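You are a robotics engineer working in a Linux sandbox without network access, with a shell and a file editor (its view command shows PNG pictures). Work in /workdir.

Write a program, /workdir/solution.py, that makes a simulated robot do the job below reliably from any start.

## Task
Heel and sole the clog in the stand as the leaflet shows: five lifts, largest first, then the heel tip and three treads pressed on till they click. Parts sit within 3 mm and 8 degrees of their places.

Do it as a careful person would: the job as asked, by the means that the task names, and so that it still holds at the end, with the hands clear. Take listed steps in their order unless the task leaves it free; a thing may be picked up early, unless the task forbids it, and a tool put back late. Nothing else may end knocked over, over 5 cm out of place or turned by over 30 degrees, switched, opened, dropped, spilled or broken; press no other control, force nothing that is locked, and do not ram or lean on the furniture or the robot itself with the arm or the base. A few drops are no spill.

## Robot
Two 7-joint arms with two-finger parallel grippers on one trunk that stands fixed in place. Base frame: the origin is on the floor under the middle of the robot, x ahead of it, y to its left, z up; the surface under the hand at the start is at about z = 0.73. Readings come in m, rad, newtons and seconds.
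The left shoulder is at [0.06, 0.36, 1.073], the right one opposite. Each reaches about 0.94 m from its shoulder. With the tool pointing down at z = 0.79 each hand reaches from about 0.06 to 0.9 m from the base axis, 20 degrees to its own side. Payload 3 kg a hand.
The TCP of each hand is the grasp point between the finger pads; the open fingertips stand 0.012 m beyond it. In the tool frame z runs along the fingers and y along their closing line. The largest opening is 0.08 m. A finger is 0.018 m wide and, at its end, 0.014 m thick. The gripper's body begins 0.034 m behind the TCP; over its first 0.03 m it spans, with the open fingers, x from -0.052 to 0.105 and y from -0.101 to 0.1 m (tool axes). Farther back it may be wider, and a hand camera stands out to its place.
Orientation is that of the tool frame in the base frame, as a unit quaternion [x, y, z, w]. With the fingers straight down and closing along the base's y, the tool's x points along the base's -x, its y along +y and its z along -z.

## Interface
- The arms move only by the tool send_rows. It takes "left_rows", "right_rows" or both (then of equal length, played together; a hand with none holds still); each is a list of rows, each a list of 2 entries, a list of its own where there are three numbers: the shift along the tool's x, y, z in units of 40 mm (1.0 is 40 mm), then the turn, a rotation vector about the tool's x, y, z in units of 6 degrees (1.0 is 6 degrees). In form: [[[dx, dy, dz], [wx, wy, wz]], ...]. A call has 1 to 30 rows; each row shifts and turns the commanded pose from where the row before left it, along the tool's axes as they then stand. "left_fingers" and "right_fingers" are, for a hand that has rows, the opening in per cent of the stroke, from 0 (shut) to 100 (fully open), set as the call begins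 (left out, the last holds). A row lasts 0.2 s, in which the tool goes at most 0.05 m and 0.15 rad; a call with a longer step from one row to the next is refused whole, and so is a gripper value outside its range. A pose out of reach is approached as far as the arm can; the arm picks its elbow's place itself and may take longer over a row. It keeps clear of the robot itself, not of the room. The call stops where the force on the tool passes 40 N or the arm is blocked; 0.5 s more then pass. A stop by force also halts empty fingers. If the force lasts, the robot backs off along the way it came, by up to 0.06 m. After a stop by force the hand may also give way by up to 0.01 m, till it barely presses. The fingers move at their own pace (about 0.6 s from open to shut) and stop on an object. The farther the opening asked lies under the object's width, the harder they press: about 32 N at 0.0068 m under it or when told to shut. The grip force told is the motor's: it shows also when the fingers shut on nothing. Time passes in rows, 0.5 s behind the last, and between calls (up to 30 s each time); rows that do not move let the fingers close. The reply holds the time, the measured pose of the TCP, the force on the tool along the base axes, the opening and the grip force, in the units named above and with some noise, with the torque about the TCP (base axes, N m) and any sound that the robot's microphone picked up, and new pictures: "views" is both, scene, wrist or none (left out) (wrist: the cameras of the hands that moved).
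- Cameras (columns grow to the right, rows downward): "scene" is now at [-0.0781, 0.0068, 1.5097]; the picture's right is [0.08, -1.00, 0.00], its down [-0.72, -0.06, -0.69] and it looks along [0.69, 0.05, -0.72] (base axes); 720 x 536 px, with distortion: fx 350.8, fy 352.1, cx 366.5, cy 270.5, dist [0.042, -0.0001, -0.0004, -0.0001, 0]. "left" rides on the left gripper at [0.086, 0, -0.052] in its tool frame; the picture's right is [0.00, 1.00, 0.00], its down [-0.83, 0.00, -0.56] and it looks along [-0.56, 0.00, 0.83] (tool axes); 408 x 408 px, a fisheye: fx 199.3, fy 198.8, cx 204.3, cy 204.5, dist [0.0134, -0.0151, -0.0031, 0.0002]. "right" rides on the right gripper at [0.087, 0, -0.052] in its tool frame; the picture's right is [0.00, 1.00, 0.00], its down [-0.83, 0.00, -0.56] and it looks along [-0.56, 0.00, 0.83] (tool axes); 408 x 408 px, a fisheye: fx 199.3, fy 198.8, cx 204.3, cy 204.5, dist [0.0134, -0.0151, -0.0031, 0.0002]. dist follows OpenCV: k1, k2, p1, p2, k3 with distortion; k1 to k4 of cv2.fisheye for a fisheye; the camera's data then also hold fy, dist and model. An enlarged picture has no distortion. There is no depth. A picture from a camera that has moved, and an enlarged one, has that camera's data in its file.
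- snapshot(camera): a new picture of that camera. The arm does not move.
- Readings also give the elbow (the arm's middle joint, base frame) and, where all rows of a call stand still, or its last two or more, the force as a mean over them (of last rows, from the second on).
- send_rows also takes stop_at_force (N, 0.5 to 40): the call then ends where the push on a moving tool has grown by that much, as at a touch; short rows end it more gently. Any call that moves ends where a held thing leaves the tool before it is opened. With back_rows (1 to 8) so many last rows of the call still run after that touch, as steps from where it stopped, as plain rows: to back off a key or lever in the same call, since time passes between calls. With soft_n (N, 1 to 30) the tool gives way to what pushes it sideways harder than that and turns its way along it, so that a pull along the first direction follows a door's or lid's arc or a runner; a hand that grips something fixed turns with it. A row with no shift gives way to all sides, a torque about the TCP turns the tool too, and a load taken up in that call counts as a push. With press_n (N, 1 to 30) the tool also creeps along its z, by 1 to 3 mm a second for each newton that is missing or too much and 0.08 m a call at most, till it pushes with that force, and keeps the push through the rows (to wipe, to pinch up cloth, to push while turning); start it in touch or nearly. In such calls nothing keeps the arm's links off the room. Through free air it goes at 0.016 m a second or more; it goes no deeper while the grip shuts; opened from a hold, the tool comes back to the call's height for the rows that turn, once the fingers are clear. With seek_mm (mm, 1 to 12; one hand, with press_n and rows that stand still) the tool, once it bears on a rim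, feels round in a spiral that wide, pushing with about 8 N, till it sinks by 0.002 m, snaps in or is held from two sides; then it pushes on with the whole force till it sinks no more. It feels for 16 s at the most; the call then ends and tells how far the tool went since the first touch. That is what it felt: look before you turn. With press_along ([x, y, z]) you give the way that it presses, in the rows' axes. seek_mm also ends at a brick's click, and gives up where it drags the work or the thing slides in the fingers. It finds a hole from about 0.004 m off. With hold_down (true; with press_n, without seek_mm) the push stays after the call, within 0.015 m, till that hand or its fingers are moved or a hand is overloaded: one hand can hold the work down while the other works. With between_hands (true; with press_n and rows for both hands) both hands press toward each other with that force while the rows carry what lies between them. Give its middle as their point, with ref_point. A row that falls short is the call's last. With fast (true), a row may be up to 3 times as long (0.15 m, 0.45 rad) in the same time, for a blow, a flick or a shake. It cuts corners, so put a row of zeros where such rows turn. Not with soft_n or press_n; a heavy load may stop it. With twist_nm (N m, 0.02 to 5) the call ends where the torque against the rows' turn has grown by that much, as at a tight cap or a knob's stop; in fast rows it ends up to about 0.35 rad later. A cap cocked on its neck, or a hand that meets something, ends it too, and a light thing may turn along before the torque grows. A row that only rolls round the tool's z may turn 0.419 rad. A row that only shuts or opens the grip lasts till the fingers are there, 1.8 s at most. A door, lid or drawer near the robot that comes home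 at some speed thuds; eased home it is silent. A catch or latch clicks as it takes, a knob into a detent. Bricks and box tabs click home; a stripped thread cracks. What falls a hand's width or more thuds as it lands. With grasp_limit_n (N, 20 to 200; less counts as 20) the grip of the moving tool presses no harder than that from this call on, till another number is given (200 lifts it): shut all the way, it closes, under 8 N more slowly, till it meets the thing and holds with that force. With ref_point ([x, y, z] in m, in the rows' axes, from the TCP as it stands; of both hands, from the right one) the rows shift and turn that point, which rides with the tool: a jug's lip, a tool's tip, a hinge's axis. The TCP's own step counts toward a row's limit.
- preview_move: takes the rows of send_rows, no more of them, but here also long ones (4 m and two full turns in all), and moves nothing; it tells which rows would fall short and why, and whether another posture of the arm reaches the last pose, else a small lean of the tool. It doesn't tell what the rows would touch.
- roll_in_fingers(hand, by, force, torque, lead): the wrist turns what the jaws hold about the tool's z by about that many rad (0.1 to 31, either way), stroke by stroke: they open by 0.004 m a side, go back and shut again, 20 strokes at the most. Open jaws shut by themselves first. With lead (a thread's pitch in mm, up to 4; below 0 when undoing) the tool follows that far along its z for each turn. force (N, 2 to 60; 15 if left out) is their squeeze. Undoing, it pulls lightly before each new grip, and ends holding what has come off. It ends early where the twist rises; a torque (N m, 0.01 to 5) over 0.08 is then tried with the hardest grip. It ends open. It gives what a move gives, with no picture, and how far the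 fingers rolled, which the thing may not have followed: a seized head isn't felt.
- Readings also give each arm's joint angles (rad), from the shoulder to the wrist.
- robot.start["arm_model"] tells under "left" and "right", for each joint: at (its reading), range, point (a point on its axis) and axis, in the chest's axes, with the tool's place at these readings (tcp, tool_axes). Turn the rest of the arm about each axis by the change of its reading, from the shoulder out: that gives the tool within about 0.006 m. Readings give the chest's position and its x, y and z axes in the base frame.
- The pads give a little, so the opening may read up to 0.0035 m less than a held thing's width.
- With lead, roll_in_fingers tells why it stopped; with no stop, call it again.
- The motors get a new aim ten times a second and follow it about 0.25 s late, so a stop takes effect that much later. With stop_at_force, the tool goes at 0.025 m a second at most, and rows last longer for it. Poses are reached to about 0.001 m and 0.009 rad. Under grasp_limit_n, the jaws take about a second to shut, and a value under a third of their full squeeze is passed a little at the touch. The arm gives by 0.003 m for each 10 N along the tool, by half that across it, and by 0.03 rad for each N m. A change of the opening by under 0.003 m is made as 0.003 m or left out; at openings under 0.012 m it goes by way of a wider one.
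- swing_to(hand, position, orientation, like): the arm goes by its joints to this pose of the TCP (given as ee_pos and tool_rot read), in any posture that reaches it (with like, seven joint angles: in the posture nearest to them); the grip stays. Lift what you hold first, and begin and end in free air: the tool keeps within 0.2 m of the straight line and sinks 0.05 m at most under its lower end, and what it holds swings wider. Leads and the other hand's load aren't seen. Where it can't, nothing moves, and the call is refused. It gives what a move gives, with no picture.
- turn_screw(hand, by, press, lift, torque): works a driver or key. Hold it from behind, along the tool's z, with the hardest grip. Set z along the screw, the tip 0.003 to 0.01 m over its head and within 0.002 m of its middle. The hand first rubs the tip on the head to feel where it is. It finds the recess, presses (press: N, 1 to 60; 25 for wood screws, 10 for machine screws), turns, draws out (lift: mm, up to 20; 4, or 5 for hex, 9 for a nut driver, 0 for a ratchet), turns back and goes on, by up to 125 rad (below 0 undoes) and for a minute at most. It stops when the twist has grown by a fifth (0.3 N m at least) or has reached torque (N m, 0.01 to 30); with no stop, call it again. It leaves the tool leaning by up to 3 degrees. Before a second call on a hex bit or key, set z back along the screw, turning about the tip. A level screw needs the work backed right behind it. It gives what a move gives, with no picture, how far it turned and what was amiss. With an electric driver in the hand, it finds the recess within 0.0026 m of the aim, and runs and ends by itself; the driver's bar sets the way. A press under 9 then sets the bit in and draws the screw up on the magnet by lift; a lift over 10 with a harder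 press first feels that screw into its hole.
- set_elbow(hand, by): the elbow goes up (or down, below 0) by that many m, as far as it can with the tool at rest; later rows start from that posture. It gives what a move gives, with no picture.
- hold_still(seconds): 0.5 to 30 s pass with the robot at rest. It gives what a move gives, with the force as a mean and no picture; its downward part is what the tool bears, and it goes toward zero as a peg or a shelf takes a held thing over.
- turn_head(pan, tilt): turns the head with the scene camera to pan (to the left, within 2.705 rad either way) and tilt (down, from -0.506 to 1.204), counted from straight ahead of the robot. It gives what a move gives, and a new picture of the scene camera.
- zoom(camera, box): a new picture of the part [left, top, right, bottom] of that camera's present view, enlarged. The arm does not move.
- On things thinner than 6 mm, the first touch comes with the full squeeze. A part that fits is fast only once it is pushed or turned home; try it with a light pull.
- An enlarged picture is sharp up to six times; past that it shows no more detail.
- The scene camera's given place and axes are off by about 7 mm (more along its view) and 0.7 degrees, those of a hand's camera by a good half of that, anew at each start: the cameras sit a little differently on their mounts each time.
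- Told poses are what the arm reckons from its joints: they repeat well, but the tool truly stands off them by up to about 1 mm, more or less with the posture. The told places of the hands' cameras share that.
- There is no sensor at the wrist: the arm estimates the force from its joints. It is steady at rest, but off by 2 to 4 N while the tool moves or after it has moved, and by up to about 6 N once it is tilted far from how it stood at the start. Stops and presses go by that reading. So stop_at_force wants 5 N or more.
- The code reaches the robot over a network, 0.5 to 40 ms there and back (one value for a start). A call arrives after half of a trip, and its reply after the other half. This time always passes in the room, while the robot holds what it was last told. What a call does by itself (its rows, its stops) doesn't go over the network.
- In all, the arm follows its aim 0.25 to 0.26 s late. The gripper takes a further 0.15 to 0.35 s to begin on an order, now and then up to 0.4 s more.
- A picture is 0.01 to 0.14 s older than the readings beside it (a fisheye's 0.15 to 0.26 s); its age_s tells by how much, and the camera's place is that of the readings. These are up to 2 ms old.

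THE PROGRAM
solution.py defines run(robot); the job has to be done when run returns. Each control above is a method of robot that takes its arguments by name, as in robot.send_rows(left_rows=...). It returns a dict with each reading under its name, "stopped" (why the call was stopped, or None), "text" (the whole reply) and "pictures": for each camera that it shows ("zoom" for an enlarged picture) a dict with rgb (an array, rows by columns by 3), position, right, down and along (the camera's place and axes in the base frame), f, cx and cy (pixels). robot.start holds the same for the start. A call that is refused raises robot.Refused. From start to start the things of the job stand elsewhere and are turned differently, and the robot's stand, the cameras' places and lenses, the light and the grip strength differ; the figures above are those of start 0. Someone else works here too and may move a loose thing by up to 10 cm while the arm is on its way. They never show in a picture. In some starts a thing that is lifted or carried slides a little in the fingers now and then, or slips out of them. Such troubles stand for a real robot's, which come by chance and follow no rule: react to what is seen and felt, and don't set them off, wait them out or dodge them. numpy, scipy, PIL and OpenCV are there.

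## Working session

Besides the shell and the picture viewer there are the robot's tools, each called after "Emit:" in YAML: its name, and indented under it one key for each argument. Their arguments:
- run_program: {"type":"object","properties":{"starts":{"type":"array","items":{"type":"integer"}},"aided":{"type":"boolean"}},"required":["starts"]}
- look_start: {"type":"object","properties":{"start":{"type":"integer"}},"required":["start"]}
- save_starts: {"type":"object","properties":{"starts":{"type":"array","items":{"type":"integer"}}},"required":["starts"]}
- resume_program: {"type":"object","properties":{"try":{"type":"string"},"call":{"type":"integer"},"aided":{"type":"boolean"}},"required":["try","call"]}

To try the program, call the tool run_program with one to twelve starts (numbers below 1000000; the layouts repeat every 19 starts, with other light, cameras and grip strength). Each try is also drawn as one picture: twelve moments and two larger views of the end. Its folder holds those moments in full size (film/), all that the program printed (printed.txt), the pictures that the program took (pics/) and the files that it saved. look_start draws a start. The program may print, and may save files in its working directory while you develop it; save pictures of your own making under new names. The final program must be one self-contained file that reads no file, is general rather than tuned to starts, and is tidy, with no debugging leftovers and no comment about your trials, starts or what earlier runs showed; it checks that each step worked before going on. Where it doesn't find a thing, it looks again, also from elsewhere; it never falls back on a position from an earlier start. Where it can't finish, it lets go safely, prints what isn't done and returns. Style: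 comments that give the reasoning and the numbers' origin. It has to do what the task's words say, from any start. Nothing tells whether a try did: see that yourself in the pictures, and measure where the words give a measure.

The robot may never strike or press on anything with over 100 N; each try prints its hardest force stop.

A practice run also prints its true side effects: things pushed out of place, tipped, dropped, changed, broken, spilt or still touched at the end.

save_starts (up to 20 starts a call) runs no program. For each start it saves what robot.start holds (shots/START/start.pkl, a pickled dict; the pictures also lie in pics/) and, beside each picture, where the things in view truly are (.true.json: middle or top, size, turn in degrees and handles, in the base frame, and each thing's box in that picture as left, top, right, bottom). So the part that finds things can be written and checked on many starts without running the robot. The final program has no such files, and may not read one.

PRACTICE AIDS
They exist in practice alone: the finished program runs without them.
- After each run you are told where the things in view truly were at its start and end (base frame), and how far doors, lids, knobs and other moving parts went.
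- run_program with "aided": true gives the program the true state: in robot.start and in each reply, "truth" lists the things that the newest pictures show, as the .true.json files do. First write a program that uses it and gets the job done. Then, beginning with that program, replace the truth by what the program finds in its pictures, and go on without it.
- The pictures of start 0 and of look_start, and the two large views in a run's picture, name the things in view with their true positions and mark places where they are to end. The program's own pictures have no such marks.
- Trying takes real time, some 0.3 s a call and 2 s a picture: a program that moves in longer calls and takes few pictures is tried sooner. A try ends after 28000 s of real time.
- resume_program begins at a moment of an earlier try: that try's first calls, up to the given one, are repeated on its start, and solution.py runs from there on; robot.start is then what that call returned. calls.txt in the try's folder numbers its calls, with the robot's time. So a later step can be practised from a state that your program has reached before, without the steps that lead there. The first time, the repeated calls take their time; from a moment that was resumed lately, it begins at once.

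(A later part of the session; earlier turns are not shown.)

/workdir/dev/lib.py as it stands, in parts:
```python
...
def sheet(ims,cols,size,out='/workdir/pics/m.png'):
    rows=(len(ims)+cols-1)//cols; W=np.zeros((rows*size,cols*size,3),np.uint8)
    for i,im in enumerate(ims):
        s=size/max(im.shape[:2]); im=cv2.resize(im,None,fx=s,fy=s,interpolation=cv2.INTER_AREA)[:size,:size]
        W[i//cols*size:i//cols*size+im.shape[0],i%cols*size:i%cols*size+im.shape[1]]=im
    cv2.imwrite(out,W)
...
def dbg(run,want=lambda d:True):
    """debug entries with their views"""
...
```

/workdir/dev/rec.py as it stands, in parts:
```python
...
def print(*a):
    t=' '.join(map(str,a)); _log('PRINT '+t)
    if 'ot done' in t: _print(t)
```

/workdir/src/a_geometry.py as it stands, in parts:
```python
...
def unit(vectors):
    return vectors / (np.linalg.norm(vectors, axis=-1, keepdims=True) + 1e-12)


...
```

```bash
cd /workdir; cat dev/lib.py dev/rec.py dev/x1.py dev/ed.py dev/sum.py dev/log.py; cat dev/mont.py
```

```text
import glob, pickle, json, time, sys
import numpy as np, cv2
np.set_printoptions(precision=2, suppress=True, linewidth=170)
exec(compile(''.join(open(f).read() for f in sorted(glob.glob('/workdir/src/*.py'))), 'src', 'exec'))
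def DBG(*a): pass
def load(run):
    f=open(f'/workdir/runs/{run}/rec.pkl','rb'); out=[]
    while True:
        try: n,kw,rep=pickle.load(f)
        except EOFError: break
        for p in (rep.get('pictures') or {}).values(): p['rgb']=cv2.imdecode(p['rgb'],1)
        out.append((n,kw,rep))
    return out
class FakeRobot:
    def __init__(s,start): s.start=start
def replay(run):
    """returns arms, list of (index, view), truth"""
    calls=load(run); r=FakeRobot(calls[0][2]); arms={s:Arm(r,s) for s in('left','right')}; views=[]
    for i,(n,kw,rep) in enumerate(calls):
        if 'left_ee_pos' in rep:
            for a in arms.values(): a.reading=rep
        for k,p in (rep.get('pictures') or {}).items():
            cam=kw.get('camera',k)
            v=View(p,arms.get(cam)); v.i=i; v.kind=k; v.cam=cam; views.append(v)
    return arms,views,calls
NAMES={'largest heel lift':'largest lift','large heel lift':'large lift','medium heel lift':'medium lift','small heel lift':'small lift','smallest heel lift':'smallest lift','black heel tip':'heel tip'}
def truth(start): return json.load(open('/workdir/dev/truth.json'))[str(start%19)]
def true_clog(T):
    for k,dx,dy in (('unfinished wooden clog',0,0),('iron shoe stand',0,0),('teal work mat',55,0),('finished wooden clog',127,-225)):
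        if k in T: t=T[k]; c=t['centre']; return pose(1000*c[0]-dx,1000*c[1]-dy,736,yaw=t['yaw'])
def true_part(T,p):
    t=T[p.name]; c=1000*np.array(t['centre']); return pose(c[0],c[1],c[2]-5,yaw=t['yaw'])@pose(*-p.middle)
def draw(view,items,scale=2,crop=None):
    im=np.ascontiguousarray(view.lens['rgb'][:,:,::-1]); im=cv2.resize(im,None,fx=scale,fy=scale,interpolation=cv2.INTER_CUBIC)
    for it in items:
        if len(it)==3:
            shape,where,col=it
            pts,_=shape.contour(apply(inverse(where),view.eye),view.scale(where[:3,3])>3); pts=apply(where,pts)
        else: pts,col=it
        ok=view.sees(pts,())
        for u,v in (view.project(pts[ok])+0.5)*scale-0.5: cv2.circle(im,(int(round(u*16)),int(round(v*16))),12,col,-1,cv2.LINE_AA,4)
    return im
def sheet(ims,cols,size,out='/workdir/pics/m.png'):
    rows=(len(ims)+cols-1)//cols; W=np.zeros((rows*size,cols*size,3),np.uint8)
    for i,im in enumerate(ims):
        s=size/max(im.shape[:2]); im=cv2.resize(im,None,fx=s,fy=s,interpolation=cv2.INTER_AREA)[:size,:size]
        W[i//cols*size:i//cols*size+im.shape[0],i%cols*size:i%cols*size+im.shape[1]]=im
    cv2.imwrite(out,W)
def calibrated(s):
    arms,views,calls=replay(f'010_start{s}'); T=truth(s); c=true_clog(T); clogs={}
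    for side,a in arms.items():
        vs=[v for v in views[3:] if v.cam==side]; wide=[v for v in vs if v.kind!='zoom']
        find_pads(a,wide)
        clogs[side],ag=calibrate(a,wide,c,())
    return arms,views[3:],clogs,T
def surveyed(s,parts=True):
    arms,views,calls=replay(f'010_start{s}'); T=truth(s)
    b=Bench(); b.mat=find_mat(views[0])
    wide={k:[v for v in views[3:] if v.kind!='zoom' and v.cam==k] for k in arms}
    for k,a in arms.items(): find_pads(a,wide[k])
    b.find_clog(arms['left'],wide['left']); calibrate(arms['right'],wide['right'],b.clog,())
    allv=wide['left']+wide['right']
    b.mat,ag=fit(MAT,at_height(find_mat(allv[0]),b.clog[2,3]),allv,(20,20,.05,.02,.02,5),b.blockers(),(25,12,6,3,2))
    b.find_sample([wide['left'][0],wide['right'][0]],allv)
    for v in allv: b.note_bare(v)
    if parts: b.find_parts(allv,b.mat[:3,3],1000)
    else: b.spots=[{p:(b.rest(p,true_part(T,p)),.8)} for p in PARTS]
    return arms,allv,b,T
def relief_image(r):
    return cv2.applyColorMap(np.clip((r.grown[2.5]-725)*2,0,255).astype(np.uint8),cv2.COLORMAP_JET)[::-1,::-1]
def recal(run,start,upto=29):
    arms,views,calls=replay(run); T=truth(start); c=true_clog(T)
    for side in ('left','right','left'):
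        a=arms[side]; vs=[v for v in views[3:] if v.cam==side and v.i<upto and v.kind!='zoom']
        if np.allclose(a.mount,a.told_mount): find_pads(a,vs)
        c,ag=calibrate(a,vs,c,())
    return arms,{v.i:v for v in views},calls,c
def wire(solid,where,n=25):
    h=ConvexHull(solid.corners); out=[]
    for i,(s,nb) in enumerate(zip(h.simplices,h.neighbors)):
        for k in range(3):
            if nb[k]>i and h.equations[i,:3]@h.equations[nb[k],:3]<0.98:
                a,b=[h.points[s[j]] for j in range(3) if j!=k]; out.append(np.linspace(a,b,int(np.linalg.norm(a-b)/1.5)+2))
    return apply(where,np.concatenate(out))
class _A: pass
BYNAME={p.name:p for p in PARTS}
def dbg(run,want=lambda d:True):
    """debug entries with their views"""
    f=open(f'/workdir/runs/{run}/dbg.pkl','rb'); ds=[]
    while True:
        try: ds.append(pickle.load(f))
        except EOFError: break
    ds=[d for d in ds if want(d)]; need={d['n'] for d in ds}
    f=open(f'/workdir/runs/{run}/rec.pkl','rb'); i=0; pics={}
    while True:
        try: n,kw,rep=pickle.load(f)
        except EOFError: break
        if i in need:
            p=list(rep['pictures'].values())[0]; p['rgb']=cv2.imdecode(p['rgb'],1); pics[i]=(p,rep.get('truth'))
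        i+=1
    for d in ds:
        p,t=pics[d['n']]; a=_A(); a.mount=d['mount']; a.told_mount=np.eye(4); a.tool=d['tool']; a.opening=d['opening']; a.side=d['side']
        v=View(p,a); v.tool=d['tool']; v.blockers=hand_blockers(v.tool,v.opening); d['view']=v; d['run']=run; d['part']=BYNAME.get(d['name'])
        d['truth']={NAMES.get(x['name'],x['name']):x for x in t or []}
    return ds


# ---- development wrapper: records every call --------------------------------------------------
import pickle as _pickle, cv2 as _cv2
class _Rec:
    def __init__(s, robot):
        s._r = robot; s.Refused = robot.Refused; s._f = open('rec.pkl', 'wb'); s.start = robot.start; s.n = 0
        s._put('start', {}, robot.start)
    def _put(s, name, kw, rep):
        rep = dict(rep)
        if rep.get('pictures'):
            rep['pictures'] = {k: dict(p, rgb=_cv2.imencode('.png', p['rgb'], [_cv2.IMWRITE_PNG_COMPRESSION, 1])[1]) for k, p in rep['pictures'].items()}
        _pickle.dump((name, kw, rep), s._f); s._f.flush()
    def __getattr__(s, name):
        def call(**kw):
            rep = s.last = getattr(s._r, name)(**kw); s._put(name, kw, rep); s.n += 1
            if rep.get('stopped') or rep.get('heard'): _log('   [%d] %s: stopped=%s heard=%s' % (s.n, name, (rep.get('stopped') or '')[:110], rep.get('heard')))
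            return rep
        return call
_run = run
def run(robot):
    global REC
    REC = _Rec(robot)
    _run(REC)

def DBG(tag,name,info,where=None,view=None,shape=None):
    np.set_printoptions(precision=2,suppress=True,linewidth=200)
    _log('[%d] %s %s %s'%(REC.n,tag,name,str(info).replace('array','').replace('np.float64','')))
    if view is not None:
        with open('dbg.pkl','ab') as f: _pickle.dump(dict(n=REC.n,tag=tag,name=name,where=where,camera=view.camera,tool=view.tool,opening=view.opening,side=view.arm.side,mount=view.arm.mount),f)
        im=np.ascontiguousarray(view.lens['rgb'][:,:,::-1]); pts=apply(where,shape.contour(apply(inverse(where),view.eye),view.scale(where[:3,3])>3)[0])
        for u,v in view.project(pts[view.sees(pts,())]): cv2.circle(im,(int(round(u*16)),int(round(v*16))),14,(255,0,255),-1,cv2.LINE_AA,4)
        cv2.imwrite('d%03d_%s.jpg'%(REC.n,tag),im)

def SQ(part,grip,arm):
    w=arm.tool@inverse(grip); v=arm.look_at(apply(w,part.solid.corners),7)
    DBG('shut',part.name,arm.opening,v.tool@inverse(grip),v,part)

def _log(t):
    with open('log.txt','a') as f: f.write(t+'\n')
_print=print
def print(*a):
    t=' '.join(map(str,a)); _log('PRINT '+t)
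    if 'ot done' in t: _print(t)


def run(robot):
    k=Cobbler(robot); b=k.bench
    for k.arm in k.arms: k.park()
    k.survey()
    rng=np.random.default_rng(int(b.clog[0,3]*7+abs(b.clog[1,3])*13))
    NM={'largest lift':'largest heel lift','large lift':'large heel lift','medium lift':'medium heel lift','small lift':'small heel lift','smallest lift':'smallest heel lift','heel tip':'black heel tip'}
    for part in [PARTS[i] for i in (0,8,2,7,4,6,5)]:
        try:
            k.pick(part)
        except Trouble as t:
            print(part.name,t); k.recover()
            if k.grip is None: k.lost_at=None; continue
        arm=k.arm
        x=rng.uniform(-150,-30) if part in HEEL_PARTS else rng.uniform(-20,140); y=rng.uniform(-65,65)
        at=apply(b.clog,[x,y,0]); goal=arm.aim.copy(); goal[:2,3]=at[:2]
        if not arm.reaches(goal): goal=hand_down(*at[:2],TRAVEL_Z,180)
        d=unit((goal-arm.aim)[:3,3]*[1,1,0]); speed=rng.choice([0.1,15,30])
        try:
            k.travel(pose(*-1.5*speed*d)@goal)
        except Trouble as t: print(t)
        end=pose(*1.5*speed*d)@goal
        arm.send(arm.rows_through([end],speed+.01,7.5)+[STILL]*6,arm.opening+5); arm.aim=arm.tool; k.grip=None
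        arm.grip(60)
        T=None
        for heading in (180,270,0,90):
            try: k.overlook(at+80*pose(yaw=heading)[:3,0],TRAVEL_Z+60,heading)
            except Trouble as t: print(t); continue
            v=k.arm.look(); DBG('wide',part.name,'',b.clog,v,CLOG)
            v=k.arm.look_at(at+box((-90,90),(-90,90),(20,)),0); DBG('mid',part.name,at.round(),b.clog,v,CLOG)
            for _,_,rep in [(0,0,REC.last)]:
                for t in rep['truth']:
                    if t['name']==NM.get(part.name,part.name): T=t
            if T:
                v=k.arm.look_at(1000*np.array(T['centre'])+rng.normal(0,3,3)+box((-38,38),(-38,38),(0,)),0); DBG('close',part.name,'',b.clog,v,CLOG)
        DBG('landed',part.name,('from',round(x),round(y),speed,'to',T and apply(inverse(b.clog),1000*np.array(T['centre'])).round(),T and {a:c for a,c in T.items() if a not in('name','centre','box')}))
V='/workdir/src/c_vision.py'; J='/workdir/src/f_job.py'; A='/workdir/src/d_arm.py'; B='/workdir/src/e_bench.py'; S='/workdir/src/b_shapes.py'; G='/workdir/src/a_geometry.py'
def sub(f,a,b):
    s=open(f).read(); assert s.count(a)==1,(f,a,s.count(a))
    open(f,'w').write(s.replace(a,b))
def between(f,a,b,new):
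    s=open(f).read(); assert s.count(a)==1,(f,a,s.count(a)); i=s.index(a); j=s.index(b,i+1) if b else len(s)
    open(f,'w').write(s[:i]+new+s[j:])
import sys,re,glob
for run in sys.argv[1:]:
  for f in sorted(glob.glob(f'/workdir/runs/{run}*/log.txt')):
    L=open(f).read().splitlines(); print('==',f.split('/')[-2],'calls',re.findall(r'\[(\d+)\]',' '.join(l[:8] for l in L))[-1],'seats',sum(' seat ' in l for l in L))
    for l in L:
        l=l.replace('the commanded pose is now the measured one','').replace('send_rows: ','').replace('  ',' ').replace('  ',' ')
        if 'PRINT' in l or 'LOST' in l or 'thud' in l or 'setdown' in l: print('  ',l[:150])
import sys; sys.path.insert(0,'/workdir/dev')
from lib import *
calls=load(sys.argv[1]); a,b=int(sys.argv[2]),int(sys.argv[3])
for i in range(a,min(b+1,len(calls))):
    n,kw,r=calls[i]
    side='left' if 'left_rows' in kw else 'right' if 'right_rows' in kw else None
    if side and 'time' in r:
        o={k:v for k,v in kw.items() if 'rows' not in k}
        print(i,r['time'],side,len(kw[side+'_rows']),o,np.round(1000*np.array(r[side+'_ee_pos']),1),'w',round(1000*r[side+'_grip_width'],1),'g',r[side+'_grasp_force'],'F',r[side+'_ft_force'],(r.get('stopped') or '')[:60],r.get('heard') or '')
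    else:
        t=r.get('truth')
        print(i,n,kw.get('camera',''), [(x['name'],np.round(1000*np.array(x.get('centre',x.get('middle',[0]))),1).tolist(),x.get('yaw')) for x in t if len(sys.argv)>4 and sys.argv[4] in x['name']] if isinstance(t,list) else '')
import sys,glob
from PIL import Image, ImageDraw
def mont(files,out,cols=4,size=408):
    ims=[Image.open(f).convert('RGB') for f in files]
    rows=(len(ims)+cols-1)//cols
    W=Image.new('RGB',(cols*size,rows*size))
    for i,(im,f) in enumerate(zip(ims,files)):
        s=size/max(im.size); im=im.resize((int(im.size[0]*s),int(im.size[1]*s)),Image.LANCZOS)
        ImageDraw.Draw(im).text((2,2),f.split('/')[-1][:-4],fill=(255,255,0))
        W.paste(im,((i%cols)*size,(i//cols)*size))
    W.save(out)
if __name__=='__main__':
    mont(sys.argv[3:],'/workdir/pics/m.png',int(sys.argv[1]),int(sys.argv[2]))
```

```bash
cd /workdir; ls runs/019_start0 | head -30; ls runs/019_start0 | wc -l; grep -h landed runs/019_start*/log.txt | cut -c1-220
```

```text
calls.txt
d029_inspect.jpg
d034_last.jpg
d039_inspect.jpg
d044_last.jpg
d048_shut.jpg
d051_grip.jpg
d056_wide.jpg
d057_mid.jpg
d058_close.jpg
d060_wide.jpg
d061_mid.jpg
d062_close.jpg
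d064_wide.jpg
d065_mid.jpg
d066_close.jpg
d070_wide.jpg
d071_mid.jpg
d072_close.jpg
d074_inspect.jpg
d079_last.jpg
d083_shut.jpg
d086_grip.jpg
d091_wide.jpg
d092_mid.jpg
d093_close.jpg
d095_wide.jpg
d096_mid.jpg
d097_close.jpg
d100_wide.jpg
107
[72] landed front tread ('from', -19, 18, (30.0), 'to', ([-43.,  15.,  62.]), {'size': [0.03, 0.058, 0.01], 'yaw': -147.0, 'tilt': 37, 'foot_top_z': [0.776, 0.82]})
[106] landed medium lift ('from', -104, -10, (15.0), 'to', ([-150.,  -31.,   12.]), {'size': [0.051, 0.05, 0.01], 'yaw': 106.0, 'tilt': 167, 'foot_top_z': [0.736, 0.759]})
[141] landed ball tread ('from', -9, -22, (15.0), 'to', ([ -42., -105.,    2.]), {'size': [0.03, 0.058, 0.01], 'yaw': -69.0, 'tilt': 6, 'foot_top_z': [0.729, 0.746]})
[176] landed smallest lift ('from', -30, 62, (15.0), 'to', ([-87., 103.,   5.]), {'size': [0.047, 0.042, 0.01], 'yaw': 162.0, 'tilt': 0, 'foot_top_z': [0.736, 0.746]})
[212] landed toe plate ('from', 95, 1, (30.0), 'to', ([111.,  -3.,  97.]), {'size': [0.03, 0.05, 0.01], 'yaw': 61.0, 'tilt': 12, 'foot_top_z': [0.823, 0.843]})
[247] landed heel tip ('from', -61, 13, (30.0), 'to', ([-60.,  96.,  13.]), {'size': [0.045, 0.038, 0.01], 'yaw': 53.0, 'tilt': 159, 'foot_top_z': [0.734, 0.763]})
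[64] landed largest lift ('from', -31, 8, (30.0), 'to', ([-51.,  12.,  57.]), {'size': [0.055, 0.058, 0.01], 'yaw': -81.0, 'tilt': 27, 'foot_top_z': [0.773, 0.813]})
[100] landed front tread ('from', 36, 16, (30.0), 'to', ([ 42.,   9., 100.]), {'size': [0.03, 0.058, 0.01], 'yaw': -132.0, 'tilt': 0, 'foot_top_z': [0.831, 0.841]})
[137] landed medium lift ('from', -51, 50, (30.0), 'to', ([-74.,  97.,   5.]), {'size': [0.051, 0.05, 0.01], 'yaw': -116.0, 'tilt': 180, 'foot_top_z': [0.736, 0.746]})
[172] landed ball tread ('from', 41, -34, (30.0), 'to', ([ 57., -90.,   3.]), {'size': [0.03, 0.058, 0.01], 'yaw': -135.0, 'tilt': 172, 'foot_top_z': [0.73, 0.748]})
[208] landed smallest lift ('from', -140, 9, (30.0), 'to', ([-157.,   28.,    5.]), {'size': [0.047, 0.042, 0.01], 'yaw': -179.0, 'tilt': 0, 'foot_top_z': [0.736, 0.746]})
[244] landed toe plate ('from', 47, 22, (0.1), 'to', ([17., 79.,  5.]), {'size': [0.03, 0.05, 0.01], 'yaw': 160.0, 'tilt': 180, 'foot_top_z': [0.736, 0.746]})
[62] landed largest lift ('from', -117, 12, (15.0), 'to', ([-267.,   76.,   28.]), {'size': [0.055, 0.058, 0.01], 'yaw': 53.0, 'tilt': 90, 'foot_top_z': [0.736, 0.794]})
[97] landed front tread ('from', 32, 50, (30.0), 'to', ([26., 83.,  4.]), {'size': [0.03, 0.058, 0.01], 'yaw': 28.0, 'tilt': 180, 'foot_top_z': [0.736, 0.746]})
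[135] landed medium lift ('from', -47, -4, (15.0), 'to', ([-100.,  -98.,    1.]), {'size': [0.051, 0.05, 0.01], 'yaw': -10.0, 'tilt': 7, 'foot_top_z': [0.73, 0.747]})
[172] landed ball tread ('from', -18, 12, (30.0), 'to', ([-52., -18.,  50.]), {'size': [0.03, 0.058, 0.01], 'yaw': 91.0, 'tilt': 27, 'foot_top_z': [0.776, 0.799]})
[207] landed smallest lift ('from', -121, -29, (0.1), 'to', ([-183.,  -66.,    4.]), {'size': [0.047, 0.042, 0.01], 'yaw': -171.0, 'tilt': 180, 'foot_top_z': [0.736, 0.746]})
[243] landed toe plate ('from', 84, 63, (30.0), 'to', ([34., 64., 14.]), {'size': [0.03, 0.05, 0.01], 'yaw': -102.0, 'tilt': 0, 'foot_top_z': [0.746, 0.756]})
[280] landed heel tip ('from', -40, -42, (15.0), 'to', ([ -73., -112.,    7.]), {'size': [0.045, 0.038, 0.01], 'yaw': -10.0, 'tilt': 151, 'foot_top_z': [0.727, 0.761]})
[62] landed largest lift ('from', -145, -59, (0.1), 'to', ([-145.,  -64.,    9.]), {'size': [0.055, 0.058, 0.01], 'yaw': -80.0, 'tilt': 18, 'foot_top_z': [0.73, 0.76]})
[97] landed front tread ('from', 107, -62, (30.0), 'to', ([123., -62.,   9.]), {'size': [0.03, 0.058, 0.01], 'yaw': 61.0, 'tilt': 18, 'foot_top_z': [0.73, 0.76]})
[133] landed medium lift ('from', -107, -2, (30.0), 'to', ([-190.,  -31.,    5.]), {'size': [0.051, 0.05, 0.01], 'yaw': 55.0, 'tilt': 180, 'foot_top_z': [0.736, 0.746]})
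[168] landed ball tread ('from', 53, 51, (0.1), 'to', ([68., 80.,  6.]), {'size': [0.03, 0.058, 0.01], 'yaw': 58.0, 'tilt': 180, 'foot_top_z': [0.736, 0.746]})
[205] landed smallest lift ('from', -47, 30, (30.0), 'to', ([-41.,  77.,   5.]), {'size': [0.047, 0.042, 0.01], 'yaw': 105.0, 'tilt': 180, 'foot_top_z': [0.736, 0.746]})
[240] landed toe plate ('from', 44, -42, (30.0), 'to', ([  31., -103.,   -1.]), {'size': [0.03, 0.05, 0.01], 'yaw': 28.0, 'tilt': 0, 'foot_top_z': [0.73, 0.74]})
[275] landed heel tip ('from', -95, -44, (15.0), 'to', ([-84., -93.,   3.]), {'size': [0.045, 0.038, 0.01], 'yaw': 172.0, 'tilt': 171, 'foot_top_z': [0.73, 0.747]})
[61] landed largest lift ('from', -43, 16, (15.0), 'to', ([-99.,  94.,   4.]), {'size': [0.055, 0.058, 0.01], 'yaw': -61.0, 'tilt': 180, 'foot_top_z': [0.736, 0.746]})
[97] landed front tread ('from', 118, -45, (0.1), 'to', ([125., -90.,   2.]), {'size': [0.03, 0.058, 0.01], 'yaw': 115.0, 'tilt': 172, 'foot_top_z': [0.73, 0.748]})
[134] landed medium lift ('from', -143, 21, (30.0), 'to', ([-157.,    3.,    9.]), {'size': [0.051, 0.05, 0.01], 'yaw': 131.0, 'tilt': 10, 'foot_top_z': [0.736, 0.758]})
[170] landed ball tread ('from', 105, 60, (0.1), 'to', ([108.,  95.,   4.]), {'size': [0.03, 0.058, 0.01], 'yaw': -67.0, 'tilt': 180, 'foot_top_z': [0.736, 0.746]})
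[206] landed smallest lift ('from', -44, 7, (30.0), 'to', ([-174.,  137.,    4.]), {'size': [0.047, 0.042, 0.01], 'yaw': 72.0, 'tilt': 180, 'foot_top_z': [0.736, 0.746]})
[242] landed toe plate ('from', 80, -17, (15.0), 'to', ([ 97., -78.,   3.]), {'size': [0.03, 0.05, 0.01], 'yaw': 45.0, 'tilt': 11, 'foot_top_z': [0.73, 0.751]})
[279] landed heel tip ('from', -49, -9, (30.0), 'to', ([-52., -21.,  54.]), {'size': [0.045, 0.038, 0.01], 'yaw': -56.0, 'tilt': 31, 'foot_top_z': [0.772, 0.811]})
```

```bash
cd /workdir; cat > dev/t21.py <<'E'
import sys; sys.path.insert(0,'/workdir/dev')
from lib import *
import re
out=[]
for s in (0,4,9,12,16):
    run=f'019_start{s}'
    ds=dbg(run,lambda d:d['tag'] in('wide','mid','close'))
    for name,g in itertools.groupby(ds,key=lambda d:d['name']):
        g=list(g); T=[d['truth'][name] for d in g if name in d['truth']][-1]
        out.append(dict(start=s,name=name,T=T,g=g))
ims=[]
for o in out:
    c=[d for d in o['g'] if d['tag']=='close']
    best=max(c,key=lambda d:unit(d['view'].eye-1000*np.array(o['T']['centre']))[2])
    im=np.ascontiguousarray(best['view'].lens['rgb'][:,:,::-1]); cv2.putText(im,f"{len(ims)} s{o['start']} {o['name']} {o['T'].get('tilt')}",(5,25),0,.8,(0,255,255),2); ims.append(im)
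print(len(ims),im.shape)
sheet(ims,7,270)
E
python3 dev/t21.py
```

```text
33 (408, 408, 3)
```

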